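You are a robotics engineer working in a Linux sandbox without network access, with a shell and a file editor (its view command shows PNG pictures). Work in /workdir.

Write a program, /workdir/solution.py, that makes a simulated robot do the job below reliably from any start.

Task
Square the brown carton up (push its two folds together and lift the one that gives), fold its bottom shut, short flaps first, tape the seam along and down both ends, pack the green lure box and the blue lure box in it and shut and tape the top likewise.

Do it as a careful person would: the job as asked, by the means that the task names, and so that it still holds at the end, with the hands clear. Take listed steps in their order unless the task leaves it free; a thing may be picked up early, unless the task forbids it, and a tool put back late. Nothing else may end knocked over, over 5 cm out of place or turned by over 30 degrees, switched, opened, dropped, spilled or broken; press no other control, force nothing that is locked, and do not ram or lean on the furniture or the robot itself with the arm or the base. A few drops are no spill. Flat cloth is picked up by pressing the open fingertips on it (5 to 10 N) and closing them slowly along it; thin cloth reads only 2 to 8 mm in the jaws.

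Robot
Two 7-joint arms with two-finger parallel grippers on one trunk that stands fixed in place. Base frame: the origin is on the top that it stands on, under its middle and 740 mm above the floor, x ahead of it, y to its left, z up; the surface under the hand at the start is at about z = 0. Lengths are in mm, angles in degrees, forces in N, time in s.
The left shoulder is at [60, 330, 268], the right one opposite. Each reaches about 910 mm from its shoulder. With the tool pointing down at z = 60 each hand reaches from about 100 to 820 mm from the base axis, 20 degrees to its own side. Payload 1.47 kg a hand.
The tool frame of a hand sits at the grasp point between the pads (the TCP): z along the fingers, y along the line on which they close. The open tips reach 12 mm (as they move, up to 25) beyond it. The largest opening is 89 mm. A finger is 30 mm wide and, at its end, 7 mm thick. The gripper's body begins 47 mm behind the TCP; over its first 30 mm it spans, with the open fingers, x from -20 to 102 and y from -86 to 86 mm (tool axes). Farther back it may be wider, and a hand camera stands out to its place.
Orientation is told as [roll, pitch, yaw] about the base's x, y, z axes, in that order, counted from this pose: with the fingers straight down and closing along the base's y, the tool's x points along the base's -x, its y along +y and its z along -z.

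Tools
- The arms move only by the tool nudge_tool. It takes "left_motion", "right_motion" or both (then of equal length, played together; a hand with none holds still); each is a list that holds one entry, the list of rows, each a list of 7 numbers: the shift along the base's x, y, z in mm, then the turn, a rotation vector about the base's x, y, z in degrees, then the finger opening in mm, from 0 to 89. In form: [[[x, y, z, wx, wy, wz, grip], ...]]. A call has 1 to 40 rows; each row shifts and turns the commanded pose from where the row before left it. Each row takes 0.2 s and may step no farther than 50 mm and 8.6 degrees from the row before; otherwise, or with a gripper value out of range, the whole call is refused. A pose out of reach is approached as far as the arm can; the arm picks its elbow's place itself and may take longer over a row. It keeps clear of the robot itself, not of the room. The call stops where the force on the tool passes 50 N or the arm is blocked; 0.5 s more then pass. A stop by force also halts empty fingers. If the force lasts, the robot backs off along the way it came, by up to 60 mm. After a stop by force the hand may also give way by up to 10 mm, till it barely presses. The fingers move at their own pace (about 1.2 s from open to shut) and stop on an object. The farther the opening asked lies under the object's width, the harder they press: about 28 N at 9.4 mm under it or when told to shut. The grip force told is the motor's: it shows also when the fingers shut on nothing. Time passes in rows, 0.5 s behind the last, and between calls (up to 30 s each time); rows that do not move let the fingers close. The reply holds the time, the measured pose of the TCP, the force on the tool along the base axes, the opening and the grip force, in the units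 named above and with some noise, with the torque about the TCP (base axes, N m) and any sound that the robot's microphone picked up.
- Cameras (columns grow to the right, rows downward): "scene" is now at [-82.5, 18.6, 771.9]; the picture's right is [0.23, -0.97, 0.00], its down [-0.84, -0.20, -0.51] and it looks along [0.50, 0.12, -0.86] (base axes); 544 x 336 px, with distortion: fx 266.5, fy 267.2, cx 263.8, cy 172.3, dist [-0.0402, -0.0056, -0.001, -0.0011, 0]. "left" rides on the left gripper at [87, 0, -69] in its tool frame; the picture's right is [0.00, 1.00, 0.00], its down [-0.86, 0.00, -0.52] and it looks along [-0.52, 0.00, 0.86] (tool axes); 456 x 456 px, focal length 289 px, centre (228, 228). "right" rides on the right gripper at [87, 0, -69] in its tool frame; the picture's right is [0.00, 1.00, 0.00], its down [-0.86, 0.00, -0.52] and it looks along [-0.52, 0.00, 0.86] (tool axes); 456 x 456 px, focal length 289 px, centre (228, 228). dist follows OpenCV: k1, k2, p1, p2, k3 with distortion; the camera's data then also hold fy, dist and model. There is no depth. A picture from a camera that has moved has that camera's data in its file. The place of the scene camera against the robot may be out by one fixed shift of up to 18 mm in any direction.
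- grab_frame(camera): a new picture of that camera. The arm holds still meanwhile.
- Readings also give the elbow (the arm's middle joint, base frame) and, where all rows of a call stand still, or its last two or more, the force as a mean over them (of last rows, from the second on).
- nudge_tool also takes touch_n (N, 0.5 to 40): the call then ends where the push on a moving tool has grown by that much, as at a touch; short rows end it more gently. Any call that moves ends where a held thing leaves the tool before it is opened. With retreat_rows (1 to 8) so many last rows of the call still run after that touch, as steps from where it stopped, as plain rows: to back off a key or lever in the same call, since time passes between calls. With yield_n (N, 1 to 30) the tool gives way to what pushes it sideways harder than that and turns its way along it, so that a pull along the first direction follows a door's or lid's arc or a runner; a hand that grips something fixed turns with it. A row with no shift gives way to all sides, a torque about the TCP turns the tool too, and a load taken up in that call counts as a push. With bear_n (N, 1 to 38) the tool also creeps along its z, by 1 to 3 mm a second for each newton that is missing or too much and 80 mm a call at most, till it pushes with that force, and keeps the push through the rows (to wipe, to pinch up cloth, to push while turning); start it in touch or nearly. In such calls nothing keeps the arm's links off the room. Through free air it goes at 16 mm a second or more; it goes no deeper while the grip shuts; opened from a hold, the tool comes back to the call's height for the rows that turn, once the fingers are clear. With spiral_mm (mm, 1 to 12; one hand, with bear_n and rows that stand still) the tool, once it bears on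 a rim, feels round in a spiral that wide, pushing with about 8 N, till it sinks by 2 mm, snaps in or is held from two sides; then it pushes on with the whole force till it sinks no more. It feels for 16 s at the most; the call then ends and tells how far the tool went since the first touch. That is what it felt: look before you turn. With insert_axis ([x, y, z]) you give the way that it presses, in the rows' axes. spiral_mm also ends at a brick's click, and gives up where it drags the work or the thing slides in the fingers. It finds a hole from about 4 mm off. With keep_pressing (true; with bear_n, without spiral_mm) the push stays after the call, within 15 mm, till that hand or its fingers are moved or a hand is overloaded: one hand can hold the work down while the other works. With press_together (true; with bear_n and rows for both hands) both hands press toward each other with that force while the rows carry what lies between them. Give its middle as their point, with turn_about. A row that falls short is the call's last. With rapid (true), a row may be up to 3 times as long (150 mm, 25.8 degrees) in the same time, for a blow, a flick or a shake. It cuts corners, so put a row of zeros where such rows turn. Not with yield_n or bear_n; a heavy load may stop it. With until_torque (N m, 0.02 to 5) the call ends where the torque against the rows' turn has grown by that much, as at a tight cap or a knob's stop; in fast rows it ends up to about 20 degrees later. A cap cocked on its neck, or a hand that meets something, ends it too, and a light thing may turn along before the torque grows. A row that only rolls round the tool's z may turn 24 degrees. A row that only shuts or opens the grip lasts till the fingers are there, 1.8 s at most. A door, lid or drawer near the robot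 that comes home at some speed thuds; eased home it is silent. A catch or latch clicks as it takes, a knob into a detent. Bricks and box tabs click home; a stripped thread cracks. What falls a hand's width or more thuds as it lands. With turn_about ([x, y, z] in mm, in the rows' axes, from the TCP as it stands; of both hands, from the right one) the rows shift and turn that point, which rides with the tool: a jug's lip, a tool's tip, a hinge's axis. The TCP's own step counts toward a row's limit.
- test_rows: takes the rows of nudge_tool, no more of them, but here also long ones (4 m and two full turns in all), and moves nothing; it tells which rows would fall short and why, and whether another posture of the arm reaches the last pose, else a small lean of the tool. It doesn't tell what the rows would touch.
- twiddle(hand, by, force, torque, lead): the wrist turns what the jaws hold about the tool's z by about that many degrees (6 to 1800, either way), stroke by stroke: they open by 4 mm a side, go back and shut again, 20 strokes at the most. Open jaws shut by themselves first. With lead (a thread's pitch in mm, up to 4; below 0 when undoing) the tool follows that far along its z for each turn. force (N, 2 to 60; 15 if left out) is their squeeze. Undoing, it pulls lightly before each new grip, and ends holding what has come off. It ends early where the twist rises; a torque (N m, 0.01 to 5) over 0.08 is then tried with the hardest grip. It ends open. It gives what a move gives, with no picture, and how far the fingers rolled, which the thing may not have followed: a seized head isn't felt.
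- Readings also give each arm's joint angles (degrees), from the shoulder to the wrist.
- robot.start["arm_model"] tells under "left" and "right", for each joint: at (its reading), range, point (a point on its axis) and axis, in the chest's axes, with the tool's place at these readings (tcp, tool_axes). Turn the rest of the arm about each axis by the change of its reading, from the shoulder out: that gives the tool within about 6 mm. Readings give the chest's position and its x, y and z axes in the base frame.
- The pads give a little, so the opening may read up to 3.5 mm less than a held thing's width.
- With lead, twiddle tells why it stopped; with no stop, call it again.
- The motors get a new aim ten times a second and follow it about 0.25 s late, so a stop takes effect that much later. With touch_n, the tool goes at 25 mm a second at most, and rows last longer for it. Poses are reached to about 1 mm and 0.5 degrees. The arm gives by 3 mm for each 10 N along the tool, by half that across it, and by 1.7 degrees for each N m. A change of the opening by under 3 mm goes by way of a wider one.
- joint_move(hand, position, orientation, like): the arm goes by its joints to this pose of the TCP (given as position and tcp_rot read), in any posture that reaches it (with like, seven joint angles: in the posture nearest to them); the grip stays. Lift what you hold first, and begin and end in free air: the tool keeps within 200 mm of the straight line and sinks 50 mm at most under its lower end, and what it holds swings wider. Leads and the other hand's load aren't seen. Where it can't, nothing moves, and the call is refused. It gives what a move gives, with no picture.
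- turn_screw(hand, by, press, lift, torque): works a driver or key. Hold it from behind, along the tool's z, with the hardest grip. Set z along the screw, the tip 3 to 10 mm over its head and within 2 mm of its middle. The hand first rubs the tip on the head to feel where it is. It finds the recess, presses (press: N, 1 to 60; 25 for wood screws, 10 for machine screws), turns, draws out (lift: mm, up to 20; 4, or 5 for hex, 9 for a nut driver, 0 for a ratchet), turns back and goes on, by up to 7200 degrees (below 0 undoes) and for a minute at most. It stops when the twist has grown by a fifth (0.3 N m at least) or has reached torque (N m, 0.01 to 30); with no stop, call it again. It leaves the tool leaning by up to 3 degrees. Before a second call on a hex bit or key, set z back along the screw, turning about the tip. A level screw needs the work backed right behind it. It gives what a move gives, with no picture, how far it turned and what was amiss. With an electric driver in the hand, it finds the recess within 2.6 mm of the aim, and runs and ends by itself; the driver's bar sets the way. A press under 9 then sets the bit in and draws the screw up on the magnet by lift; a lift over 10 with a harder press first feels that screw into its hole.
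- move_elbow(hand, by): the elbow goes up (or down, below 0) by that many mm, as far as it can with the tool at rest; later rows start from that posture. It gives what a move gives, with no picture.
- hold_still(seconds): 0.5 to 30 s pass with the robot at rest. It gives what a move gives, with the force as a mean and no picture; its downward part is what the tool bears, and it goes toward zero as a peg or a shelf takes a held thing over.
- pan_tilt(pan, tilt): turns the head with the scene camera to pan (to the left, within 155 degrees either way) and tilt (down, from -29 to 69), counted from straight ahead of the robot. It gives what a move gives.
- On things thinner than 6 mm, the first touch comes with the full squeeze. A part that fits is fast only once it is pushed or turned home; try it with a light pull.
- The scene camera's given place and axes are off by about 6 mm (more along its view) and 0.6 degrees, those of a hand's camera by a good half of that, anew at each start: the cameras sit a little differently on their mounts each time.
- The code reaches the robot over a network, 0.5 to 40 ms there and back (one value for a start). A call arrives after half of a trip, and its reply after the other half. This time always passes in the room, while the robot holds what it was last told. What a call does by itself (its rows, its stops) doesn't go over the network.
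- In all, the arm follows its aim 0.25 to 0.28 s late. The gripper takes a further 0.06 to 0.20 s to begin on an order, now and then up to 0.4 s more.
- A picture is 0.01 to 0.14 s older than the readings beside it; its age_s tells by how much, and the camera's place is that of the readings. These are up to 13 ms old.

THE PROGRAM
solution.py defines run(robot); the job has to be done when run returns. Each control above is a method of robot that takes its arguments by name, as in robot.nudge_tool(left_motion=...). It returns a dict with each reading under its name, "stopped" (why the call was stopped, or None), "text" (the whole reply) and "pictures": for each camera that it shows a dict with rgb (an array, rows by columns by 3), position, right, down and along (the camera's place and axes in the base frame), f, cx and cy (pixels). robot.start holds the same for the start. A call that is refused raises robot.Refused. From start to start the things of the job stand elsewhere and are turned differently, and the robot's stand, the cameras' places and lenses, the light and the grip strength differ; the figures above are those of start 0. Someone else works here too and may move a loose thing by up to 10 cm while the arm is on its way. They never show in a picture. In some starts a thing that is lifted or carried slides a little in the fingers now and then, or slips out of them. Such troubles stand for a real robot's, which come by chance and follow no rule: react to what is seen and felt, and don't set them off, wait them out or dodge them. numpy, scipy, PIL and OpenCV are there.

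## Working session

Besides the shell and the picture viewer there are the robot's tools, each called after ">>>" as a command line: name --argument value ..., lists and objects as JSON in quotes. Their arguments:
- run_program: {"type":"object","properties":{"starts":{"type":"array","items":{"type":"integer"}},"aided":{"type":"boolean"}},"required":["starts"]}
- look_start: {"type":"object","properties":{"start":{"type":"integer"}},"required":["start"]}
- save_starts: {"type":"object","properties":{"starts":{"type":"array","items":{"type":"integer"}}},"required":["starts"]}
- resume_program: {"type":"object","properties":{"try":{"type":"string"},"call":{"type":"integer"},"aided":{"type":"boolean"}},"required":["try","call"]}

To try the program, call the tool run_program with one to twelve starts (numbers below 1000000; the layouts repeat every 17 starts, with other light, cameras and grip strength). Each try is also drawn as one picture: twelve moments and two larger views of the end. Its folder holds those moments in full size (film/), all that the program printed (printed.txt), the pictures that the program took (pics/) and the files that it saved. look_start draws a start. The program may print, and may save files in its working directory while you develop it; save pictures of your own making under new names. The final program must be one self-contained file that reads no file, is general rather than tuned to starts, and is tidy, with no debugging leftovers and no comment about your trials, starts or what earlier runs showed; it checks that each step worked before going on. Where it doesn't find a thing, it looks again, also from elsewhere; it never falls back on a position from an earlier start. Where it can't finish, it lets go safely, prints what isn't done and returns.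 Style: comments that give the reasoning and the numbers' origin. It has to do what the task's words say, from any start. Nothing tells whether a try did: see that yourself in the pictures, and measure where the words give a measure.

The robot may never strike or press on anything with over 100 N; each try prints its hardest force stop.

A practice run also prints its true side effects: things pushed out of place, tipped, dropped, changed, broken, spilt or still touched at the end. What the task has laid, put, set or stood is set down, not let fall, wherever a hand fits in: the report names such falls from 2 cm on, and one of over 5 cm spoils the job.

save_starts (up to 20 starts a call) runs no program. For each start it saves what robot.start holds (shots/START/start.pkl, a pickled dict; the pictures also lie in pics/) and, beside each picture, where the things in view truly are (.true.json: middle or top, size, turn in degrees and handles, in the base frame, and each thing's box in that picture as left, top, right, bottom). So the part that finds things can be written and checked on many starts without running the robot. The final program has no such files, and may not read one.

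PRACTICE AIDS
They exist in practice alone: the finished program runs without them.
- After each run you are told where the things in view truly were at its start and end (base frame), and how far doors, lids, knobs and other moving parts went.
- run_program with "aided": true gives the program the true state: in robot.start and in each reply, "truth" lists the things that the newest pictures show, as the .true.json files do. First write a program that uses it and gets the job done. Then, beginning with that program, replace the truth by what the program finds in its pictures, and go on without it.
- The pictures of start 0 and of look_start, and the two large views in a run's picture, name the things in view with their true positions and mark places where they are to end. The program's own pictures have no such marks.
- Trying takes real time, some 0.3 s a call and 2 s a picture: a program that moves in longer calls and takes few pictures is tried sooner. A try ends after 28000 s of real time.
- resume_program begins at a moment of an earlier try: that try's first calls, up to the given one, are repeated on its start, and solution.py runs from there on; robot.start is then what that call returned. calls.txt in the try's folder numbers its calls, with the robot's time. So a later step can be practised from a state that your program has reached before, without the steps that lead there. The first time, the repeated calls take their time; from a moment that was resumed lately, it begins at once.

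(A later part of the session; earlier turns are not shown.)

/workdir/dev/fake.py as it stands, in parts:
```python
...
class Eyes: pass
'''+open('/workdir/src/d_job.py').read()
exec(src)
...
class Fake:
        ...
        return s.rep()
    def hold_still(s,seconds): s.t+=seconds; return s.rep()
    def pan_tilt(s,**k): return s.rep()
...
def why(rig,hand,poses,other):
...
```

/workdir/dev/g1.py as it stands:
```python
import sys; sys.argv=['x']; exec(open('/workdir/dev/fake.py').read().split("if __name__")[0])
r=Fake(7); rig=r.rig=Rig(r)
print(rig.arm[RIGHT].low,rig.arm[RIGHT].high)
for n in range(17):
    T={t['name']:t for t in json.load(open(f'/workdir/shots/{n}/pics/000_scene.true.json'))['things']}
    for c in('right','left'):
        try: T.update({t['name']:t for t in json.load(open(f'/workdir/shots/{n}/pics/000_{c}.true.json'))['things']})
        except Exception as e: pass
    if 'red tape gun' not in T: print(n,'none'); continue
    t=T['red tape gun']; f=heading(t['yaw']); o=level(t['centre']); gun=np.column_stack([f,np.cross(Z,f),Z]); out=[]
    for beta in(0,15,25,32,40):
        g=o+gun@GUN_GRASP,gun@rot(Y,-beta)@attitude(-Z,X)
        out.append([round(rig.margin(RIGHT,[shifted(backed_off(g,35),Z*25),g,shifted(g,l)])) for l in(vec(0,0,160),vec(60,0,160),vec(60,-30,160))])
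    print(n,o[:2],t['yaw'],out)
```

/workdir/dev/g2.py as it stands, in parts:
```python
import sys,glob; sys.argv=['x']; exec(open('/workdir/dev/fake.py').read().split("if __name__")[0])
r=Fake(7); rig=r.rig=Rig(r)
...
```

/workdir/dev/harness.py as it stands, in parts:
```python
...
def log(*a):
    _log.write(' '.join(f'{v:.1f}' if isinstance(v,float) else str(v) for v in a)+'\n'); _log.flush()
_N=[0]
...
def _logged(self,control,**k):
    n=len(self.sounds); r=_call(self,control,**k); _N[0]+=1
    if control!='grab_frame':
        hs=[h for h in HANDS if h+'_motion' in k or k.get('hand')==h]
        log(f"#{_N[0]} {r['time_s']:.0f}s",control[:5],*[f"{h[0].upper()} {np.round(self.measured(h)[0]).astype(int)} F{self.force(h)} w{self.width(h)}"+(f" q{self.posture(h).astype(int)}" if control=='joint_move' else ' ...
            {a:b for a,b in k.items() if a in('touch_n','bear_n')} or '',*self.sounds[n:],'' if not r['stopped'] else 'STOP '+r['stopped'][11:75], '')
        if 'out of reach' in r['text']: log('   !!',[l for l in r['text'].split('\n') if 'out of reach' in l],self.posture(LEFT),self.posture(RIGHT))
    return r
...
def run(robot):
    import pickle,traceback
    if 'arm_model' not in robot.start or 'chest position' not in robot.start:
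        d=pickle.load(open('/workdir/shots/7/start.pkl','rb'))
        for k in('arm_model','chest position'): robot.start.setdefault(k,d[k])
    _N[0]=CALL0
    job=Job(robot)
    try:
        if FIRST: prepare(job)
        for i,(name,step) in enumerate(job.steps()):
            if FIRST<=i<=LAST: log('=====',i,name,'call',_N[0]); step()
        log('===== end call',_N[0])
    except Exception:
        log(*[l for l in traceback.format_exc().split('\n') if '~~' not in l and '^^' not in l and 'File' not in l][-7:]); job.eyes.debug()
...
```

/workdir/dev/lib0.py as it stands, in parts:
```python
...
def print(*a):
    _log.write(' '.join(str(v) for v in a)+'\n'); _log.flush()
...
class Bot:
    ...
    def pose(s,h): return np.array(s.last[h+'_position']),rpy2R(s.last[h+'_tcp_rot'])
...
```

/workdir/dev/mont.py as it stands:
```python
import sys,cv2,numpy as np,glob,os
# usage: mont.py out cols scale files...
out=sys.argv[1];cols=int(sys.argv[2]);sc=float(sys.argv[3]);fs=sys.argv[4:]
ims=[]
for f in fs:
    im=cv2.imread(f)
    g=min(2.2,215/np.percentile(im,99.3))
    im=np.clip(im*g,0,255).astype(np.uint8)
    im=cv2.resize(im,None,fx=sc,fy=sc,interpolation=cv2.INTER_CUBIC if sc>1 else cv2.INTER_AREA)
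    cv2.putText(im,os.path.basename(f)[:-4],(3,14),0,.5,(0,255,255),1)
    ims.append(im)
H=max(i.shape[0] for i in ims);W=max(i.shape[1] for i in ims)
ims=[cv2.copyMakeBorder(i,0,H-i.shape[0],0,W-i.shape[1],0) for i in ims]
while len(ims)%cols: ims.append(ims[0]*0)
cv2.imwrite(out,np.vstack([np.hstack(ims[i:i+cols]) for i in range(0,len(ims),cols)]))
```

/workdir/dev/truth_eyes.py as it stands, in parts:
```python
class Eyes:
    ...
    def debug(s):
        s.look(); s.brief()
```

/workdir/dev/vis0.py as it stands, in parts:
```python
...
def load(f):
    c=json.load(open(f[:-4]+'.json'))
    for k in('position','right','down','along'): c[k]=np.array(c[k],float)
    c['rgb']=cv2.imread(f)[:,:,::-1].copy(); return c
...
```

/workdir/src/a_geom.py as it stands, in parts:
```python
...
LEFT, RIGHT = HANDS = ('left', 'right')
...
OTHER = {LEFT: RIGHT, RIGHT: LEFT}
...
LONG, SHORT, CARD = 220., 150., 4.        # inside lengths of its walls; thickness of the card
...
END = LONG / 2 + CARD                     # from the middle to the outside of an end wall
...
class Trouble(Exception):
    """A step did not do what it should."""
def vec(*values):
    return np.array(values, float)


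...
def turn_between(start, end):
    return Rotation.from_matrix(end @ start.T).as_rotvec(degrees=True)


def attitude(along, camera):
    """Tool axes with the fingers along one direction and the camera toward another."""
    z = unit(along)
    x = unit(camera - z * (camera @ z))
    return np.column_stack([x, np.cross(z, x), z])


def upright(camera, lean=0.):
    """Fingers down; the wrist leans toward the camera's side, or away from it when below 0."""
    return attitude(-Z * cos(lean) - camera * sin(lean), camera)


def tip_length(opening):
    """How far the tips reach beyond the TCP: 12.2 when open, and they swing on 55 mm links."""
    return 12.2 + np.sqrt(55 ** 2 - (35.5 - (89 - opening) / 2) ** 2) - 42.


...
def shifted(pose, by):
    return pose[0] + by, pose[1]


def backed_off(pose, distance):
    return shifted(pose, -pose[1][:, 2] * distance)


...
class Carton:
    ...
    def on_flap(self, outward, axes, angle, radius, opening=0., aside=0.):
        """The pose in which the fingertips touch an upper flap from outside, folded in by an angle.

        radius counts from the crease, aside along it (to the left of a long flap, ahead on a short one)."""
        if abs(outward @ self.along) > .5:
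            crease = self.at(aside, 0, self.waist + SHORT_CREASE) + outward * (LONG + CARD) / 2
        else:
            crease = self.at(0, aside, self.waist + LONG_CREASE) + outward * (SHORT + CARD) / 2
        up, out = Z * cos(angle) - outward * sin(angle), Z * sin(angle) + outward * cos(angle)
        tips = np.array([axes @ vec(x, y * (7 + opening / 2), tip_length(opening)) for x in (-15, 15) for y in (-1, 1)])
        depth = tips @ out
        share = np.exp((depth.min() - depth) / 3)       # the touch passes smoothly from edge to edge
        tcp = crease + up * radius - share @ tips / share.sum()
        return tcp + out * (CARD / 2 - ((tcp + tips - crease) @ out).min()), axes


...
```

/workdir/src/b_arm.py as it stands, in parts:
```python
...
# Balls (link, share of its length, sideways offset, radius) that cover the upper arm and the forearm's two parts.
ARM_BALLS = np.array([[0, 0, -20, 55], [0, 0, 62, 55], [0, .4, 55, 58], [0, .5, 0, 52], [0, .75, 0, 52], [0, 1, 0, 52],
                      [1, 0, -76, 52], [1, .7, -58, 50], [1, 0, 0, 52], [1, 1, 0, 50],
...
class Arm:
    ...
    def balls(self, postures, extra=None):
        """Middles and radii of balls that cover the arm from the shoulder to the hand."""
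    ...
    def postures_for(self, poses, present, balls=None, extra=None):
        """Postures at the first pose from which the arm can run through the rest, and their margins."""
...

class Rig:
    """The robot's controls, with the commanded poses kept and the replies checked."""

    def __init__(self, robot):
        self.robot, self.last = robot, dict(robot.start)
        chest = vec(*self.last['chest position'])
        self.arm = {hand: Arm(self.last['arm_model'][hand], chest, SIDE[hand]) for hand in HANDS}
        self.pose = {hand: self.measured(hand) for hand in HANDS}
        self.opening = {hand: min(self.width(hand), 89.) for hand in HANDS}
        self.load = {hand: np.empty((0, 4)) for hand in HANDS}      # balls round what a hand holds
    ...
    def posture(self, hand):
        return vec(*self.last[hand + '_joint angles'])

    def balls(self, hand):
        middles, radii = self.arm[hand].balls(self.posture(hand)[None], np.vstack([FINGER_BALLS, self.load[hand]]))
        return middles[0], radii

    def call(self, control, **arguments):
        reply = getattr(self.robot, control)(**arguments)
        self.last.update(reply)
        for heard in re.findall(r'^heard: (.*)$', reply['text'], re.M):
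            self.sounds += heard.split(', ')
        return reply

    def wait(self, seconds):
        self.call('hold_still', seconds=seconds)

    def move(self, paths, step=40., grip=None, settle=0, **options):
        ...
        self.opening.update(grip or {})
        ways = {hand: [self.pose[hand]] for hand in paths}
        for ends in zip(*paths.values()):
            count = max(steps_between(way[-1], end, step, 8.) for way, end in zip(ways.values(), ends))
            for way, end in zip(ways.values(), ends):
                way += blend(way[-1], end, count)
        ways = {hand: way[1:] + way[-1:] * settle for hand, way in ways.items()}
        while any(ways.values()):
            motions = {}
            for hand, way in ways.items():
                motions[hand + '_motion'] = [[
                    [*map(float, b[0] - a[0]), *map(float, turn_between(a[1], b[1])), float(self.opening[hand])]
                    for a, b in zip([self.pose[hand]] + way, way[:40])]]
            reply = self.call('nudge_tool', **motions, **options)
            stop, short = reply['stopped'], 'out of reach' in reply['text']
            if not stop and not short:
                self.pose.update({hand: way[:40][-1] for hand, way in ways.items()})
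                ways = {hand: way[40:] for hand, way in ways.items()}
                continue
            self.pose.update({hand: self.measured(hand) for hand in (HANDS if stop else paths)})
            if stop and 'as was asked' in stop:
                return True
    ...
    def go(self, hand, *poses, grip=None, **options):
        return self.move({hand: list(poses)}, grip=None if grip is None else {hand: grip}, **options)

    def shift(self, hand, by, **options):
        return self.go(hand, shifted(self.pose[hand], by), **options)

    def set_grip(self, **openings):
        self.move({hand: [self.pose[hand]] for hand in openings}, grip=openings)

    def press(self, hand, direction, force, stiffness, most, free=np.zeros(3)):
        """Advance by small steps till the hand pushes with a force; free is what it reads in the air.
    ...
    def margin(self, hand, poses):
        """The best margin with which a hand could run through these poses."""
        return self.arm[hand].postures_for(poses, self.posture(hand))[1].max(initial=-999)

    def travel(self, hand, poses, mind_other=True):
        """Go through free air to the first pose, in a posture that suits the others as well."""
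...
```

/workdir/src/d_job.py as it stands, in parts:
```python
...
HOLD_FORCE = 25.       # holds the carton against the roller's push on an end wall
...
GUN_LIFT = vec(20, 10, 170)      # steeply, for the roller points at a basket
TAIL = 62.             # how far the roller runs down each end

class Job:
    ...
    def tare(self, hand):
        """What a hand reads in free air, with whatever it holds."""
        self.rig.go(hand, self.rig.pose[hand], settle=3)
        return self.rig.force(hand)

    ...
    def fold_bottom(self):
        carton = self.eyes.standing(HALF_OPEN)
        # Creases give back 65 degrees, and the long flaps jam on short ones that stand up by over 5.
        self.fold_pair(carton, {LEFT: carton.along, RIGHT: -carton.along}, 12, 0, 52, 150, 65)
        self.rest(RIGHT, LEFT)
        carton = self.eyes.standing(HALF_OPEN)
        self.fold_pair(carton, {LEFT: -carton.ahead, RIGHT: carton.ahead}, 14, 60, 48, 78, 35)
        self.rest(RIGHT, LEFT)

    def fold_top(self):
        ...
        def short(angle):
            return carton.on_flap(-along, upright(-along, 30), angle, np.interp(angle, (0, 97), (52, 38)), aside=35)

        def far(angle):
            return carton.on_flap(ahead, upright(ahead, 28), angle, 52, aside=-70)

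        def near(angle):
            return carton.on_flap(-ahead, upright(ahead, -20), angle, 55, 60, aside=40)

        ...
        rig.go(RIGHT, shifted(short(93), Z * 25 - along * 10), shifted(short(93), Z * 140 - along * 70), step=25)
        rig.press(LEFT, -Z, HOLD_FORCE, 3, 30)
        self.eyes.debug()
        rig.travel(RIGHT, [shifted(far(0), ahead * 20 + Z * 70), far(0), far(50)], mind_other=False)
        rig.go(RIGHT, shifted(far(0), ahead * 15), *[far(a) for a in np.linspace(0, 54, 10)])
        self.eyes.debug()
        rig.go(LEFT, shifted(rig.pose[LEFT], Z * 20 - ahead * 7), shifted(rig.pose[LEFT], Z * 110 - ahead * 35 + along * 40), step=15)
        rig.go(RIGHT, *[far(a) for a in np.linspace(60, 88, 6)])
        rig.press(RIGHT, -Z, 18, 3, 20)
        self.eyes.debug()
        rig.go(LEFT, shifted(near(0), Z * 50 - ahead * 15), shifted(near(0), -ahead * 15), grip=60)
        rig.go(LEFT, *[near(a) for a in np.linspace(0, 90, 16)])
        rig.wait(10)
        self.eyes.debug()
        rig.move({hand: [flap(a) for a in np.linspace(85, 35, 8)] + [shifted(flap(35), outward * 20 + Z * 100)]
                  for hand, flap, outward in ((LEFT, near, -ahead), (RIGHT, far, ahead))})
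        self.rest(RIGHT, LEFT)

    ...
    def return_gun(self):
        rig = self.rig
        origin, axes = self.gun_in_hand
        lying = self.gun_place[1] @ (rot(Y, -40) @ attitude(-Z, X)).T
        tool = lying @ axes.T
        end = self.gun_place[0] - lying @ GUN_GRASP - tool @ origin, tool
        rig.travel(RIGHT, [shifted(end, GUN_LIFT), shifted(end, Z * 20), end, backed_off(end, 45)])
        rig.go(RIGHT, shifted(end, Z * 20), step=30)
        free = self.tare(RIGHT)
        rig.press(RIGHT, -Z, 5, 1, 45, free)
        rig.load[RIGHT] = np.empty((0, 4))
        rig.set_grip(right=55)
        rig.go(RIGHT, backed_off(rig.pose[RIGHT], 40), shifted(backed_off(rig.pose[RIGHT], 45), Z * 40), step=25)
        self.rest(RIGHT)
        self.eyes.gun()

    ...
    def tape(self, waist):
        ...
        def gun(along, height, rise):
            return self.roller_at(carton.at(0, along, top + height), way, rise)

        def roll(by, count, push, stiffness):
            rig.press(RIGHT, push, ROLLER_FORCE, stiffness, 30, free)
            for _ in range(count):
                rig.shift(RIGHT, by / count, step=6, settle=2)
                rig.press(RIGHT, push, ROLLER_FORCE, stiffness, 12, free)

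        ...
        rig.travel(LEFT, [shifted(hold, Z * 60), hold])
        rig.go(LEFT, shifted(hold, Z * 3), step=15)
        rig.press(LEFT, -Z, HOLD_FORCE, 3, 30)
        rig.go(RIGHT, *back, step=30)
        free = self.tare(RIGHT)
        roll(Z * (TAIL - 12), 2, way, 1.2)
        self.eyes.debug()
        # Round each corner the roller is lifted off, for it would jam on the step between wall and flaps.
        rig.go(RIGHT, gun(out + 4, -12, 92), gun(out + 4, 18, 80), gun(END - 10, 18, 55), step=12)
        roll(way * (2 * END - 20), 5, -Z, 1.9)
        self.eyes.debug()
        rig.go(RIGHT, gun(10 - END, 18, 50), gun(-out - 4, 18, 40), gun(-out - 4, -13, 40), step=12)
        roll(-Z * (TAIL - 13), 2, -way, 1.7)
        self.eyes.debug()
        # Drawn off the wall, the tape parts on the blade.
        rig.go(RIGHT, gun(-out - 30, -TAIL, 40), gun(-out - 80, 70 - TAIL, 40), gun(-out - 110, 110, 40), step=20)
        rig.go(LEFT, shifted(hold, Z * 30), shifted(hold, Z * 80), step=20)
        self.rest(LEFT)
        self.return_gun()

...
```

```bash
cd /workdir; python3 - <<'E'
p='src/b_arm.py'; s=open(p).read()
s=s.replace("ARM_BALLS = np.array([[0, 0, -20, 55], [0, 0, 62, 55], [0, .4, 55, 58],","# The robot's own guard keeps 20 mm farther off the shoulder than its housing reaches.\nARM_BALLS = np.array([[0, 0, -20, 70], [0, 0, 62, 74], [0, .4, 55, 62],")
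s=s.replace('''        return self.arm[hand].postures_for(poses, self.posture(hand))[1].max(initial=-999)
''','''        return self.arm[hand].postures_for(poses, self.posture(hand), self.balls(OTHER[hand]))[1].max(initial=-999)

    def reaches(self, hand, poses):
        """The robot's own word on whether a hand can run through these poses from where it is."""
        rows = rows_through([self.pose[hand], *poses], self.opening[hand])
        return 'every row is in reach' in self.robot.test_rows(**{hand + '_motion': [rows]})['text']
''')
a=s.index("            motions = {}\n"); b=s.index("            reply = self.call('nudge_tool'")
s=s[:a]+'''            motions = {hand + '_motion': [rows_through([self.pose[hand]] + way[:40], self.opening[hand])]
                       for hand, way in ways.items()}
'''+s[b:]
s=s.replace('''class Rig:
''','''def rows_through(poses, opening):
    return [[*map(float, b[0] - a[0]), *map(float, turn_between(a[1], b[1])), float(opening)]
            for a, b in zip(poses, poses[1:])]


class Rig:
''')
open(p,'w').write(s)
p='dev/fake.py'; s=open(p).read()
s=s.replace("    def hold_still(","    def test_rows(s,**k): return {'text':'every row is in reach'}\n    def hold_still(")
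open(p,'w').write(s)
p='dev/harness.py'; s=open(p).read()
s=s.replace("    if control!='grab_frame':","""    if control=='grab_frame':
        import pickle
        pickle.dump(dict(camera=k['camera'],pic=r['pictures'][k['camera']],last={a:b for a,b in self.last.items() if a not in('pictures','text')},step=_STEP[0]),open(f'frame_{_N[0]:03d}.pkl','wb'))
    else:""")
s=s.replace("_N=[0]","_N=[0];_STEP=[0]").replace("log('=====',i,name,'call',_N[0]); step()","log('=====',i,name,'call',_N[0]); _STEP[0]=i; step()")
open(p,'w').write(s)
E
cd dev; ./b 9 99 213
```

```text
ok
```

>>> resume_program --try "051_start7" --call 213 --aided true

```text
start 7: the program ran to its end; ended at 690 s after 168 calls; force stops 0; side effects: tape gun is still touched; picture: runs/057_start7/film.png
truly, at the start (base frame, mm): green lure box middle [192.0, 120.0, 16.0], turned 162.0 degrees; brown carton inside top [113.0, -149.0, 79.0], turned -72.0 degrees; blue lure box middle [249.0, 267.0, 16.0], turned 92.0 degrees; carton leaflet middle [596.0, -173.0, 133.0], turned -96.0 degrees; brown carton back top flap middle [272.0, -254.0, 11.0], turned to 0.0 degrees (shut 90.0, open 0.0); yellow wiping cloth middle [581.0, 176.0, 22.0]; brown carton back wall middle [195.0, -280.0, 11.0], turned to 178.0 degrees (shut 90.0, open 0.0); brown carton front top flap middle [225.0, -112.0, 2.0], turned to 0.0 degrees (shut 90.0, open 0.0); brown carton left top flap middle [210.0, -80.0, 8.0], turned to 0.0 degrees (shut 90.0, open 0.0); red sock middle [437.0, 363.0, 22.0]; red tape gun middle [275.0, -505.0, 29.0], turned 17.0 degrees; washing basket middle [622.0, 264.0, 25.0], turned -90.0 degrees; brown carton back bottom flap middle [118.0, -305.0, 11.0], turned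 to 0.0 degrees (shut 90.0, open 0.0); brown carton left wall middle [137.0, -104.0, 8.0], turned to 2.0 degrees (shut 90.0, open 0.0); blue wiping cloth middle [623.0, 319.0, 21.0]
truly, at the end (base frame, mm): brown carton middle [377.0, -28.0, 45.0], turned -104.0 degrees; green lure box middle [302.0, -17.0, 23.0], turned 106.0 degrees; brown carton inside top [303.0, -10.0, 8.0], turned -104.0 degrees; blue lure box middle [301.0, -13.0, 55.0], turned 106.0 degrees; red tape gun middle [283.0, -503.0, 29.0], turned 17.0 degrees; red sock middle [421.0, -670.0, 24.0]; red sock middle [437.0, 363.0, 22.0]; shirt basket middle [622.0, -576.0, 35.0], turned -90.0 degrees; teal t-shirt middle [626.0, -579.0, 39.0]; brown carton right wall middle [275.0, -118.0, 45.0], turned to 90.1 degrees (shut 90.0, open 0.0)
truly, parts that move: brown carton back top flap turns from 90 (shut) to 0 (open) degrees: 0 at the start, 0 to 90.3 on the way, 90 at the end; brown carton back wall turns from 90 (shut) to 0 (open) degrees: 178 at the start, 89.8 to 178 on the way, 89.9 at the end; brown carton front top flap turns from 90 (shut) to 0 (open) degrees: 0 at the start, -0.6 to 90.3 on the way, 90 at the end; brown carton left top flap turns from 90 (shut) to 0 (open) degrees: 0 at the start, 0 to 90 on the way, 89.7 at the end; brown carton back bottom flap turns from 90 (shut) to 0 (open) degrees: 0 at the start, 0 to 90.1 on the way, 90 at the end; brown carton left wall turns from 90 (shut) to 0 (open) degrees: 2 at the start, 2 to 90.2 on the way, 90.1 at the end; brown carton right top flap turns from 90 (shut) to 0 (open) degrees: -0 at the start, -0 to 90 on the way, 89.7 at the end; brown carton right wall turns from 90 (shut) to 0 (open) degrees: 89.9 at the start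, 89.8 to 90.2 on the way, 90.1 at the end
```

```bash
cd /workdir/dev; W=130 ./pr | head -80
```

```text
/workdir/runs/057_start7
===== 9 pack the lure boxes call 214
  T brown@[379,-35,45]y-90.0t90 in@[302.0,-35.0,8.0]y-90.0
standing [302. -35.   0.] 90.0
#217 424s joint L [100 120 146] F[-0.4  1.2  0.3] w59.5 q[134 -78 -50 166 -49  87 -56]   
#218 426s nudge L [ 99 120  82] F[0.4 0.2 0.1] w79.7   
#219 427s nudge L [ 99 122  36] F[ 0.1 -0.7 -0.6] w79.7   
#220 429s nudge L [ 98 122  36] F[ 0.5 -0.1  0.5] w48.9   
#221 431s nudge L [ 99 122 226] F[-0.7  1.3 -0.8] w48.9   
#222 433s nudge L [304 -39 224] F[ 0.8 -0.2 -0.8] w48.9   
#223 435s nudge L [302 -40  54] F[-0.1  0.6 -0.6] w48.9   
#224 437s nudge L [302 -42  44] F[0.  0.1 0.4] w48.9 {'touch_n': 3} STOP row 7 (left hand): the force on the tool changed by as mu
#225 438s nudge L [302 -42  43] F[ 0.1 -0.2  0.3] w56.5   
  T bbf:89.9 brown@[379,-35,45]y-90.0t90 bw:90.1@[225,-35,45] fbf:90.2 green@[303,-43,23]y120.0t0 in@[302.0,-35.0,8.0]y-90.0 lbf:8
#227 440s nudge L [302 -41 236] F[ 0.4 -0.2  0.2] w56.5   
#228 444s joint L [300 450 330] F[0.3 0.  0.4] w56.5 q[ 56 -72 -38 130 -39 111  26]   
  T brown@[379,-35,45]y-90.0t90 green@[303,-43,23]y120.0t0 in@[302.0,-35.0,8.0]y-90.0
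standing [302. -35.   0.] 90.0
#231 449s joint R [317 106 360] F[ 0.3  1.1 -0.4] w59.4 q[ 48   3  30  99 -44  85   0]   
#232 451s joint R [250 266 146] F[-0.3 -0.1  0.3] w59.4 q[ 29  60  73  78 -56  81   8]   
#233 452s nudge R [248 265  83] F[-0.9 -0.3 -0.3] w79.6   
#234 453s nudge R [249 266  37] F[-0.1  0.3 -0.2] w79.6   
#235 456s nudge R [250 267  37] F[ 1.2  1.  -0.4] w48.9   
#236 458s nudge R [248 266 223] F[-0.3  0.5 -1.2] w48.9   
#237 460s nudge R [299 -42 226] F[-0.4  0.7 -0.7] w48.9   
#238 462s nudge R [302 -41  88] F[ 0.   0.  -1.9] w48.9   
#239 464s nudge R [302 -41  77] F[-0.4  0.7  0.5] w48.9 {'touch_n': 3} STOP row 6 (right hand): the force on the tool changed by a
#240 465s nudge R [302 -41  77] F[-0.1  0.  -0.7] w56.5   
  T bbf:89.9 blue@[301,-40,55]y120.0t0 brown@[379,-35,45]y-90.0t90 bw:90.1@[225,-35,45] fbf:90.2 green@[303,-43,23]y120.0t0 in@[30
#242 467s nudge R [300 -41 268] F[-0.6 -1.1  0.5] w56.5   
#243 470s joint R [ 484 -222  273] F[ 0.7 -0.7 -0.2] w56.5 q[-61   0  84 108 -14  81 -29]   
#244 472s joint R [ 340 -480  340] F[-0.3  0.1  1. ] w56.5 q[-85 -43  37 125  24  91 -55]   
===== 10 fold the top call 244
  T blue@[301,-40,55]y120.0t0 brown@[379,-35,45]y-90.0t90 green@[303,-43,23]y120.0t0 in@[302.0,-35.0,8.0]y-90.0
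standing [302. -35.   0.] 90.0
#246 474s nudge L [300 450 330] F[-0.3 -0.6  0.2] w88.4 R [ 340 -480  340] F[-0.6 -0.4 -0.1] w0.0   
#247 476s joint L [302  49 246] F[ 0.4  0.8 -0.1] w88.4 q[ 86 -31 -24 143 -35  60  80]   
#248 479s joint R [ 337 -194  230] F[-0.1 -0.3  0.7] w0.0 q[-23 -41  24 152  47  76  69]   
#249 482s nudge L [303 -11 149] F[-0.5  3.   2.3] w88.4 R [ 338 -140  137] F[ 0.6 -2.7  4. ] w0.0   
#250 484s nudge R [ 340 -109  120] F[-1.  -6.6 13.8] w0.0   
#251 487s nudge L [303 -34 104] F[-0.4  3.6 12.7] w89.6   
#252 489s nudge R [ 336 -177  254] F[0.  0.1 0.8] w0.0   
#253 490s nudge L [303 -35 103] F[-0.5  4.5 17.7] w90.1   
#254 491s nudge L [303 -35 102] F[ 1.6  2.5 18.7] w89.6   
#255 492s nudge L [303 -36 101] F[ 2.6  4.  23.4] w89.6   
  T bbf:90.0 blue@[300,-25,55]y124.0t0 brown@[377,-15,45]y-86.0t90 bw:90.2@[224,-26,45] fbf:90.2 green@[301,-28,23]y124.0t0 in@[30
#257 494s joint R [ 426 -105  225] F[0.4 0.  0.3] w0.0 q[  4  14  23 100   6  91  26]   
#258 497s nudge R [ 361 -105  142] F[ 4.9 -1.9  2.9] w0.0   
  T bbf:90.0 blue@[298,-26,57]y124.0t1 brown@[376,-17,48]y-86.0t91 bw:89.8@[223,-26,45] fbf:90.1 ftf:51.4 green@[301,-29,25]y124.0
#260 500s nudge L [268   9 200] F[ 1.1  0.  -0.1] w88.7   
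#261 502s nudge R [ 329 -104  128] F[-0.4 -2.6 14.7] w0.0   
#262 503s nudge R [ 328 -104  126] F[ 0.6 -2.4 12.7] w0.0   
#263 504s nudge R [ 327 -104  123] F[-1.1 -0.2 12.7] w0.0   
#264 505s nudge R [ 327 -104  122] F[-2.2 -1.9 12.9] w0.0   
#265 506s nudge R [ 326 -104  119] F[-2.6 -2.1 12. ] w0.0   
#266 507s nudge R [ 326 -104  118] F[-1.2 -1.6 13.5] w0.0   
#267 508s nudge R [ 326 -104  118] F[-1.4 -2.3 16. ] w0.0   
  T bbf:90.0 blue@[276,-22,55]y120.0t0 brown@[354,-19,45]y-91.0t90 bw:89.8@[200,-16,45] fbf:90.1 ftf:90.0 green@[278,-25,23]y119.0
#269 510s nudge L [187   1 179] F[ 0.2 10.3 37.1] w65.9   
#270 511s nudge L [217   3 158] F[-2.5  1.3  0.3] w75.6  STOP row 6 (left hand): the held thing left the tool; the commanded p 
#271 514s nudge L [284   4 119] F[-3.9  2.   5.8] w61.8   
#272 524s hold_   
  T bbf:90.0 blue@[302,-11,55]y107.0t0 brown@[378,-26,45]y-104.0t90 btf:85.1 bw:89.8@[229,11,45] fbf:90.0 ftf:83.4 green@[302,-14,
#274 527s nudge L [212   4 251] F[0.1 0.5 0.1] w59.1 R [ 396 -104  245] F[ 0.4  1.1 -1. ] w0.0   
#275 530s joint R [ 340 -481  340] F[ 0.9 -0.2 -0.8] w0.0 q[-45 -32  12 127   6  84 -35]   
#276 532s joint L [299 450 330] F[ 0.1  0.9 -0.4] w59.1 q[ 36 -58 -35 133 -29  98  10]   
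===== 11 tape the top call 276
#278 534s nudge R [ 340 -480  340] F[ 0.8 -0.1  0.1] w54.4   
#279 536s joint R [ 209 -544   92] F[-0.9  0.6  0.4] w54.4 q[ -77  -20   -5  167   49   53 -137]   
#280 538s nudge R [ 237 -534   32] F[ 1.   0.6 -0.1] w54.4   
#281 539s nudge R [ 237 -534   32] F[ 0.7  0.2 -0.2] w22.0   
#282 541s nudge R [ 257 -524  201] F[-0.4  0.3 -4.5] w22.0   
  T blue@[300,-12,55]y106.0t0 brown@[377,-27,45]y-104.0t90 green@[301,-15,23]y106.0t0 in@[302.0,-8.0,8.0]y-104.0
standing [302.  -8.   0.] 76.0
#284 542s nudge L [300 450 330] F[ 0.5 -0.5  0.3] w89.0   
#285 546s joint L [319  58 216] F[-0.8  0.1  0.4] w89.0 q[ 74 -26 -32 143  -2  52 121]   
#286 548s nudge L [319  58 150] F[-0.1  0.1 -0.2] w89.0   
#287 549s nudge L [319  58 145] F[-0.1  0.  -0.6] w78.8   
#288 550s nudge L [318  59 142] F[ 0.3 -0.5  1.1] w66.9   
#289 551s nudge L [319  59 134] F[ 1.  -1.1  4.9] w54.9   
```

```bash
cd /workdir/dev; W=170 ./pr | tail -n +81 | awk 'NR%3==0 || /T |STOP|snap|joint/' | cut -c1-140; ls ../runs/057_start7/film; python3 mont.py ../v/a.png 1 1 ../runs/057_start7/film.png; python3 -c "
import cv2; im=cv2.imread('/workdir/runs/057_start7/film.png'); print(im.shape); cv2.imwrite('/workdir/v/a.png',im[int(im.shape[0]*.6):])"
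```

```text
#292 555s nudge L [320  59 115] F[-1.9 -0.9 11.6] w51.1   
  T bbf:90.0 blue@[300,-12,55]y106.0t0 brown@[377,-27,45]y-104.0t90 btf:90.3 bw:89.8@[228,11,45] fbf:90.0 ftf:89.3 green@[301,-15,23]y106.0t
#296 561s joint R [ 261 -185  339] F[ 0.1  0.9 -3.4] w22.0 q[ 31 -28 -30 135  34 104   0]   
#298 564s nudge R [ 274 -125  270] F[ 0.  -0.6 -3.8] w22.0   
#301 568s nudge R [ 276 -127  260] F[ 0.1 -0.7  2.1] w22.0  rip  
#304 574s nudge R [ 252 -215  258] F[-0.1  0.3  0.9] w22.0  rip rip  
#306 577s nudge R [ 231 -303  329] F[-0.4  0.4 -4.1] w22.0  snap  
#307 578s nudge L [322  59 135] F[ 1.9 -1.   1.6] w49.7  STOP row 3 (left hand): the held thing left the tool; the commanded p 
  T bbf:90.1 blue@[300,-12,55]y106.0t0 brown@[377,-27,45]y-104.0t90 btf:90.3 bw:89.8@[228,11,45] fbf:90.1 ftf:90.3 green@[301,-15,23]y106.0t
#310 580s nudge L [316  62 161] F[ 0.4  0.2 -0.2] w88.7   
#311 585s joint L [250  25 168] F[ 0.1 -0.4  0.1] w88.7 q[100 -31 -32 156 -57  49 -84]   
#313 588s nudge L [251  25 107] F[-1.5  3.8  6.4] w89.5   
#316 595s nudge R [348 164 217] F[ 0.7 -0.1 -3.5] w22.0   
#319 599s nudge R [345 151 218] F[ 0.4  1.1 -3.8] w22.0   
#322 603s nudge R [344 142 220] F[ 0.9  6.  -3.5] w22.6   
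#323 605s nudge R [344 143 244] F[ 1.8  3.4 -3.4] w22.6  rip snap rip  
#325 608s nudge R [343 141 269] F[ 2.   5.5 -4.5] w22.6  rip  
  T bbf:90.0 blue@[300,-13,55]y106.0t0 brown@[377,-28,45]y-104.0t90 btf:90.2 bw:89.8@[228,10,45] fbf:90.0 ftf:90.1 green@[301,-16,23]y106.0t
#328 613s nudge R [310  12 280] F[-0.5  0.2 -3.4] w21.8   
#331 617s nudge R [311  13 273] F[1.  3.4 1.1] w21.8   
#334 620s nudge R [311  14 269] F[0.  3.7 2.3] w22.2   
#337 625s nudge R [302 -30 274] F[0.  1.9 3.3] w22.8   
#340 631s nudge R [ 280 -109  276] F[0.2 1.3 4.6] w22.4  rip  
  T bbf:90.1 blue@[300,-13,55]y106.0t0 brown@[377,-29,45]y-104.0t90 btf:90.1 bw:89.9@[228,10,45] fbf:90.1 ftf:90.1 green@[301,-17,23]y106.0t
#346 640s nudge R [ 247 -251  227] F[-0.9 -3.9 -4.6] w22.6  rip  
#349 645s nudge R [ 248 -248  201] F[-1.2 -5.6 -3.3] w22.9  rip snap rip  
#352 649s nudge R [ 248 -246  176] F[-1.6 -6.2 -3.2] w22.9   
  T bbf:90.0 blue@[301,-13,55]y106.0t0 brown@[377,-28,45]y-104.0t90 btf:90.1 bw:89.9@[228,10,45] fbf:90.0 ftf:90.1 green@[302,-17,23]y106.0t
#355 653s nudge R [ 218 -361  348] F[ 0.4  1.2 -4.6] w22.0  snap  
#357 658s joint L [300 451 330] F[ 0.3 -0.3 -0.9] w88.7 q[ 23 -51 -30 133 -23  93   1]   
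#358 660s joint R [ 257 -524  201] F[ 0.3  0.3 -4.7] w22.0 q[-42 -49 -34 166  24  55 -98]   
#361 665s nudge R [ 238 -534   47] F[ 0.  -0.8 -4.1] w22.0   
#364 669s nudge R [ 238 -535   35] F[-0.4  0.5 -3.9] w22.0   
#367 673s nudge R [ 238 -536   33] F[ 0.3  0.2 -4.2] w22.0   
#370 677s nudge R [ 237 -535   32] F[-0.1  0.3 -4.5] w22.0   
#373 681s nudge R [ 237 -535   30] F[ 0.1  0.5 -3. ] w22.0   
#376 685s nudge R [ 236 -536   30] F[-0.5  0.9  3.6] w22.0   
#379 689s nudge R [ 236 -536   31] F[ 1.  -0.4 -3.7] w22.0   
  T blue@[301,-13,55]y106.0t0 brown@[377,-28,45]y-104.0t90 green@[302,-17,23]y106.0t0 in@[303.0,-10.0,8.0]y-104.0
00_414s.png
01_417s.png
02_438s.png
03_444s.png
04_472s.png
05_497s.png
06_524s.png
07_541s.png
08_579s.png
09_635s.png
10_685s.png
11_690s.png
(1000, 1280, 3)
```

View /workdir/v/a.png

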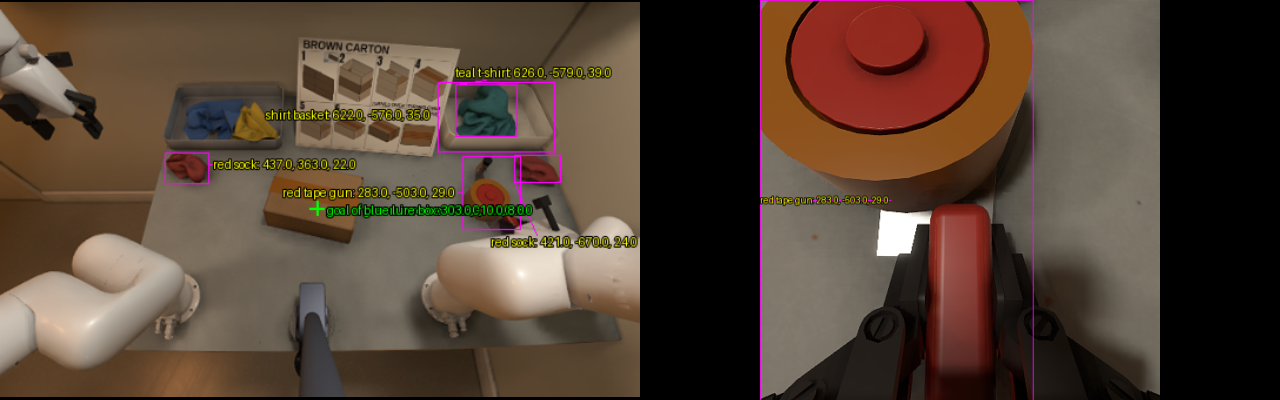

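```bash
cd /workdir/dev; W=170 ./pr | grep -E "^#3(2[0-9]|3[0-9]|4[0-9]|5[0-4]) " | cut -c1-90; python3 - <<'E'
import pickle,glob,cv2,numpy as np
fs=sorted(glob.glob('/workdir/runs/057_start7/frame_*.pkl')); print([f[-7:-4] for f in fs])
ims=[]
for f in fs[-13:-1]:
    d=pickle.load(open(f,'rb')); im=cv2.resize(np.clip(d['pic']['rgb'][90:260,170:370,::-1]*1.5,0,255).astype(np.uint8),None,fx=2,fy=2,interpolation=cv2.INTER_CUBIC)
    ims.append(cv2.putText(im,f[-7:-4],(3,14),0,.5,(0,255,255)))
cv2.imwrite('/workdir/v/a.png',np.vstack([np.hstack(ims[i:i+4]) for i in(0,4,8)]))
E
```

```text
#320 600s nudge R [344 147 218] F[ 0.6  3.  -4.1] w22.0   
#321 602s nudge R [344 145 218] F[ 1.1  3.4 -3.3] w22.0  rip  
#322 603s nudge R [344 142 220] F[ 0.9  6.  -3.5] w22.6   
#323 605s nudge R [344 143 244] F[ 1.8  3.4 -3.4] w22.6  rip snap rip  
#324 606s nudge R [343 142 244] F[ 0.9  5.2 -4.1] w22.6   
#325 608s nudge R [343 141 269] F[ 2.   5.5 -4.5] w22.6  rip  
#327 612s nudge R [310  13 284] F[ 0.4  0.1 -3.8] w21.8   
#328 613s nudge R [310  12 280] F[-0.5  0.2 -3.4] w21.8   
#329 614s nudge R [310  12 277] F[0.6 0.6 0.4] w21.8  rip  
#330 616s nudge R [309  13 275] F[1.5 2.1 0.4] w21.8   
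#331 617s nudge R [311  13 273] F[1.  3.4 1.1] w21.8   
#332 618s nudge R [311  13 271] F[0.2 4.1 0.7] w21.8   
#333 619s nudge R [311  13 270] F[0.8 3.7 0.4] w22.2   
#334 620s nudge R [311  14 269] F[0.  3.7 2.3] w22.2   
#335 622s nudge R [302 -30 272] F[-0.1  2.4  7.8] w23.7  rip  
#336 624s nudge R [303 -30 273] F[0.1 0.5 6.5] w23.2   
#337 625s nudge R [302 -30 274] F[0.  1.9 3.3] w22.8   
#338 627s nudge R [292 -69 274] F[0.4 0.9 7. ] w22.8  rip rip  
#339 628s nudge R [292 -69 276] F[0.2 0.3 5.1] w22.4   
#340 631s nudge R [ 280 -109  276] F[0.2 1.3 4.6] w22.4  rip  
#341 633s nudge R [ 272 -150  276] F[-0.1  0.4  3.4] w22.4  rip  
#342 635s nudge R [ 262 -191  276] F[-0.5  1.3  4.4] w22.4  rip rip  
#344 638s nudge R [ 245 -258  226] F[-0.2 -0.7 -3.4] w21.9   
#345 639s nudge R [ 246 -254  226] F[-0.4 -1.8 -3.8] w21.9   
#346 640s nudge R [ 247 -251  227] F[-0.9 -3.9 -4.6] w22.6  rip  
#347 642s nudge R [ 248 -250  225] F[-1.5 -6.1 -3.1] w22.6  rip  
#348 643s nudge R [ 248 -249  225] F[-1.5 -6.8 -2.9] w22.6   
#349 645s nudge R [ 248 -248  201] F[-1.2 -5.6 -3.3] w22.9  rip snap rip  
#350 646s nudge R [ 249 -248  201] F[-2.2 -6.3 -3.1] w22.9   
#351 648s nudge R [ 248 -247  176] F[-1.1 -5.8 -3.5] w22.9  rip  
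#352 649s nudge R [ 248 -246  176] F[-1.6 -6.2 -3.2] w22.9   
#353 650s nudge R [ 249 -245  176] F[-1.8 -7.2 -3.1] w23.8   
['214', '215', '216', '226', '229', '230', '241', '245', '256', '259', '268', '273', '277', '283', '295', '309', '326', '343', '354', '381']
```

View /workdir/v/a.png

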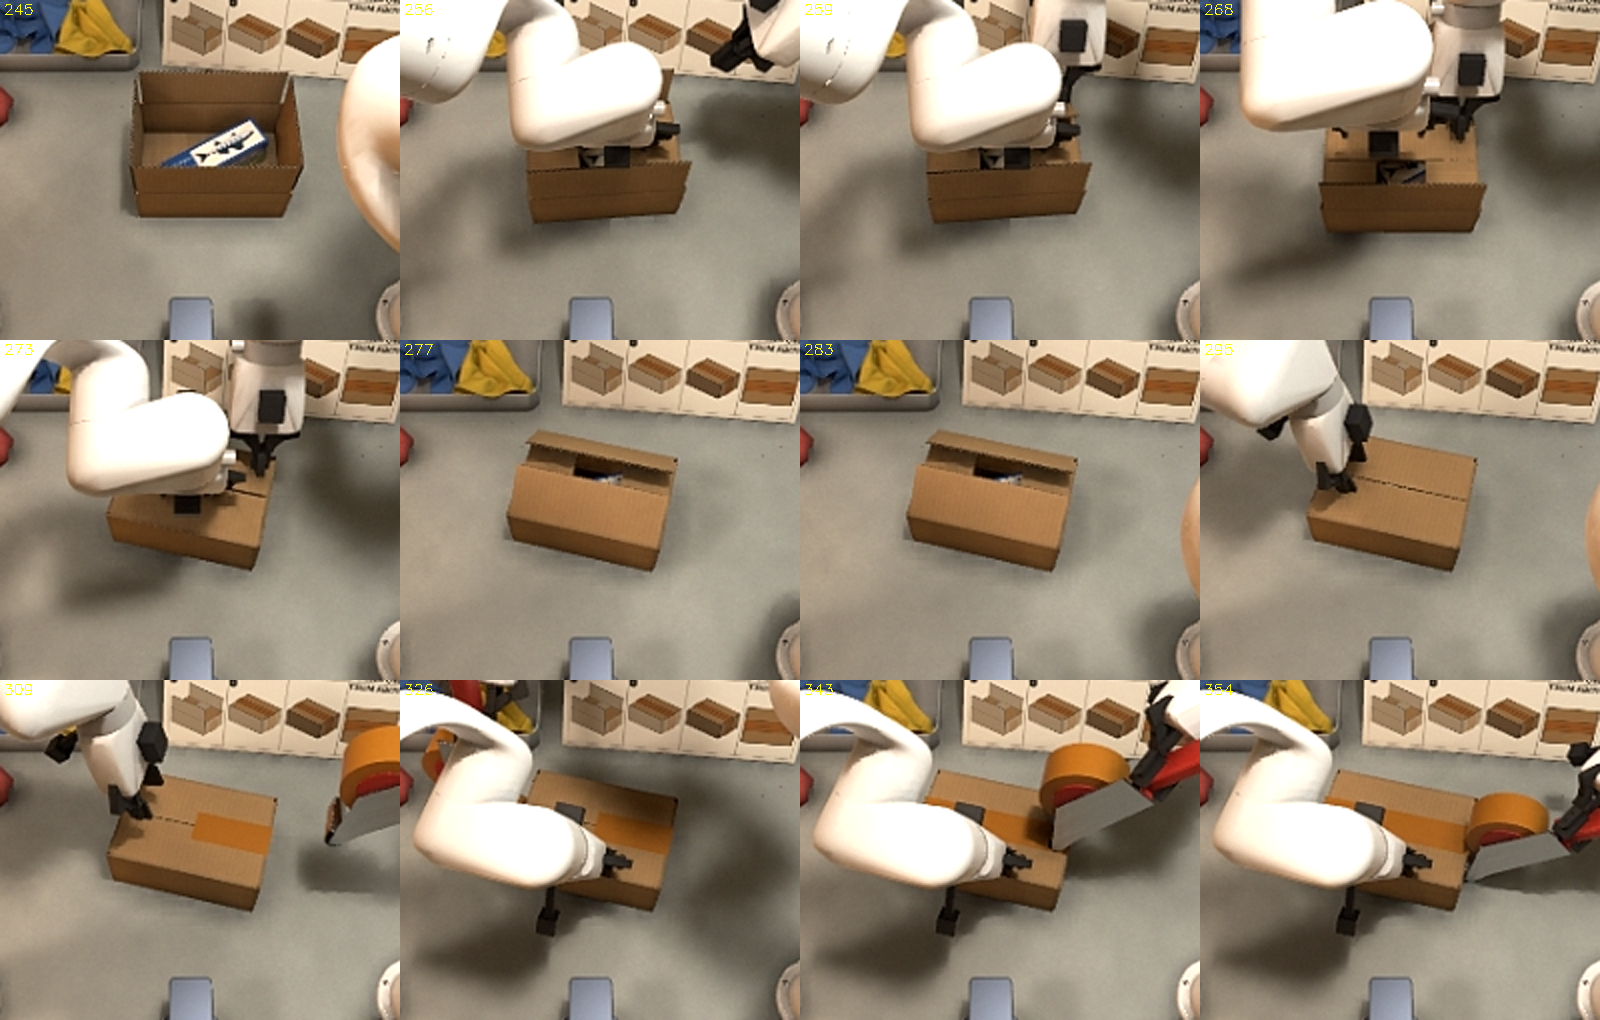

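```bash
cd /workdir; python3 - <<'E'
p='src/a_geom.py'; s=open(p).read()
a=s.index("        depth = tips @ out\n"); b=s.index("        return tcp + out * (CARD / 2")
s=s[:a]+"        tcp = crease + up * radius - axes @ vec(-15 * np.sign(axes[:, 0] @ outward), 0, tip_length(opening))\n"+s[b:]
s=s.replace('''        radius counts from the crease, aside along it (to the left of a long flap, ahead on a short one)."""''','''        radius counts from the crease to the tips' inner edge, which keeps its place on the card and so does
        not drag the carton. aside counts along the crease (to the left on a long flap, ahead on a short one)."""''')
open(p,'w').write(s)
p='src/d_job.py'; s=open(p).read()
s=s.replace("12, 0, 52, 150, 65)","12, 0, 60, 150, 65)").replace("14, 60, 48, 78, 35)","14, 60, 52, 78, 35)")
s=s.replace("angle, np.interp(angle, (0, 97), (52, 38)), aside=35)","angle, 62, aside=35)")
s=s.replace("upright(ahead, 28), angle, 52, aside=-70)","upright(ahead, 28), angle, 64, aside=-70)")
s=s.replace("return carton.on_flap(-ahead, upright(ahead, -20), angle, 55, 60, aside=40)","return carton.on_flap(-ahead, upright(-ahead, 14), angle, 52, 60, aside=-70)")
s=s.replace("""        rig.press(RIGHT, -Z, 18, 3, 20)
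        self.eyes.debug()
        rig.go(LEFT, shifted(near(0), Z * 50 - ahead * 15), shifted(near(0), -ahead * 15), grip=60)
        rig.go(LEFT, *[near(a) for a in np.linspace(0, 90, 16)])
        rig.wait(10)
""","""        rig.press(RIGHT, -Z, HOLD_FORCE, 3, 20)
        self.eyes.debug()
        rig.set_grip(left=60)
        rig.travel(LEFT, [shifted(near(0), Z * 70 - ahead * 25), near(0), near(78)], mind_other=False)
        rig.go(LEFT, shifted(near(0), -ahead * 20), *[near(a) for a in np.linspace(0, 78, 14)])
        rig.wait(3)
""")
s=s.replace("np.linspace(85, 35, 8)]","np.linspace(78, 35, 8)]")
s=s.replace("TAIL = 62. ","TAIL = 41. ")
s=s.replace("gun(END - 10, 18, 55), step=12)","gun(END - 17, 18, 55), step=12)").replace("roll(way * (2 * END - 20), 5, -Z, 1.9)","roll(way * (2 * END - 30), 5, -Z, 1.9)").replace("gun(10 - END, 18, 50)","gun(13 - END, 18, 50)")
s=s.replace("""        free = self.tare(RIGHT)
        rig.press(RIGHT, -Z, 5, 1, 45, free)
""","""        if not rig.shift(RIGHT, -Z * 45, step=3, touch_n=5):
            raise Trouble('the tape gun found no ground')
""")
open(p,'w').write(s)
E
cd dev; python3 - <<'E'
s=open('g1.py').read()
s=s.replace("for beta in(0,15,25,32,40):","for beta,cs in((-25,-1),(-10,-1),(0,-1),(15,-1),(0,1),(20,1),(40,1)):").replace("attitude(-Z,X)","attitude(-Z,X*cs)").replace("(vec(0,0,160),vec(60,0,160),vec(60,-30,160))","(vec(0,0,10),vec(20,10,170))").replace("print(n,'none'); ","")
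s+="""
    if n in(10,3): why(rig,RIGHT,[shifted(backed_off(g,35),Z*25),g,shifted(g,vec(20,10,170))],None)
"""
open('g1.py','w').write(s)
E
python3 g1.py | cut -c1-330
```

```text
[-175. -116. -175.   -3. -175.  -95. -175.] [175. 118. 175. 181. 175. 178. 175.]
1 [ 214. -524.] 13.0 [[56, 56], [46, 46], [45, 43], [39, 38], [45, 45], [41, 40], [38, 38]]
3 [ 239. -555.] 17.0 [[30, 30], [25, 25], [21, 21], [13, 13], [21, 21], [10, 10], [-4, -4]]
   why right 33 [-4. -4. -4. -4. -4.]
      [ -39.  -15.  -53.  159.   36.   49. -135.] {'R1': (-4, 0, array([ 175., -592.,   84.]), array([ -39.,  -15.,  -53.,  159.,   36.,   49., -135.]))}
      [-15. -89. -94. 156. -57.  67. -64.] {'R1': (-4, 0, array([ 175., -592.,   84.]), array([-15., -89., -94., 156., -57.,  67., -64.]))}
      [-15. -80. -93. 157. -51.  60. -69.] {'R1': (-4, 0, array([ 175., -592.,   84.]), array([-15., -80., -93., 157., -51.,  60., -69.]))}
7 [ 275. -505.] 17.0 [[65, 65], [51, 51], [41, 41], [47, 44], [55, 55], [45, 45], [46, 43]]
10 [ 187. -471.] 7.0 [[27, 27], [5, 5], [-14, -14], [-999, -999], [-14, -14], [-999, -999], [-9, -12]]
   why right 36 [-12. -12. -12. -13. -13.]
      [-101.  -35.  -15.  178.   30.   61. -139.] {'lim': (0, 3, array([ 143., -492.,   66.]), array([ -92.,  -34.,  -15.,  181.,   37.,   54., -139.])), 'ped': (-12, 2, array([ 139., -494.,   32.]), array([ -87.,  -18.,  -17.,  179.,   49.,   45., -152.])), 'R8': (-11, 7, array([ 159., -484.,  202.]), array([ -99.,  -65.,   -9.
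      [ -61. -104.  -97.  173.  -60.   91.  -71.] {'lim': (8, 7, array([ 159., -484.,  202.]), array([ -40., -113.,  -63.,  171.,  -35.,   91.,  -47.])), 'ped': (1, 4, array([ 147., -490.,  100.]), array([ -60., -106.,  -95.,  177.,  -59.,   89.,  -65.])), 'R8': (-12, 2, array([ 139., -494.,   32.]), array([ -62.,  -98., -115., 
      [ -61. -102.  -97.  173.  -60.   89.  -71.] {'lim': (11, 4, array([ 147., -490.,  100.]), array([ -60., -104.,  -94.,  177.,  -58.,   88.,  -65.])), 'ped': (0, 4, array([ 147., -490.,  100.]), array([ -60., -104.,  -94.,  177.,  -58.,   88.,  -65.])), 'R8': (-12, 1, array([ 128., -495.,   58.]), array([ -62.,  -99., -105.,
12 [ 177. -525.] 1.0 [[47, 47], [30, 30], [27, 27], [19, 19], [29, 29], [20, 20], [30, 29]]
14 [ 199. -486.] -13.0 [[48, 39], [21, 21], [-16, -999], [-999, -999], [-13, -13], [-999, -999], [-999, -999]]
15 [ 189. -530.] 20.0 [[48, 48], [49, 48], [45, 45], [35, 35], [45, 45], [32, 32], [9, 9]]
```

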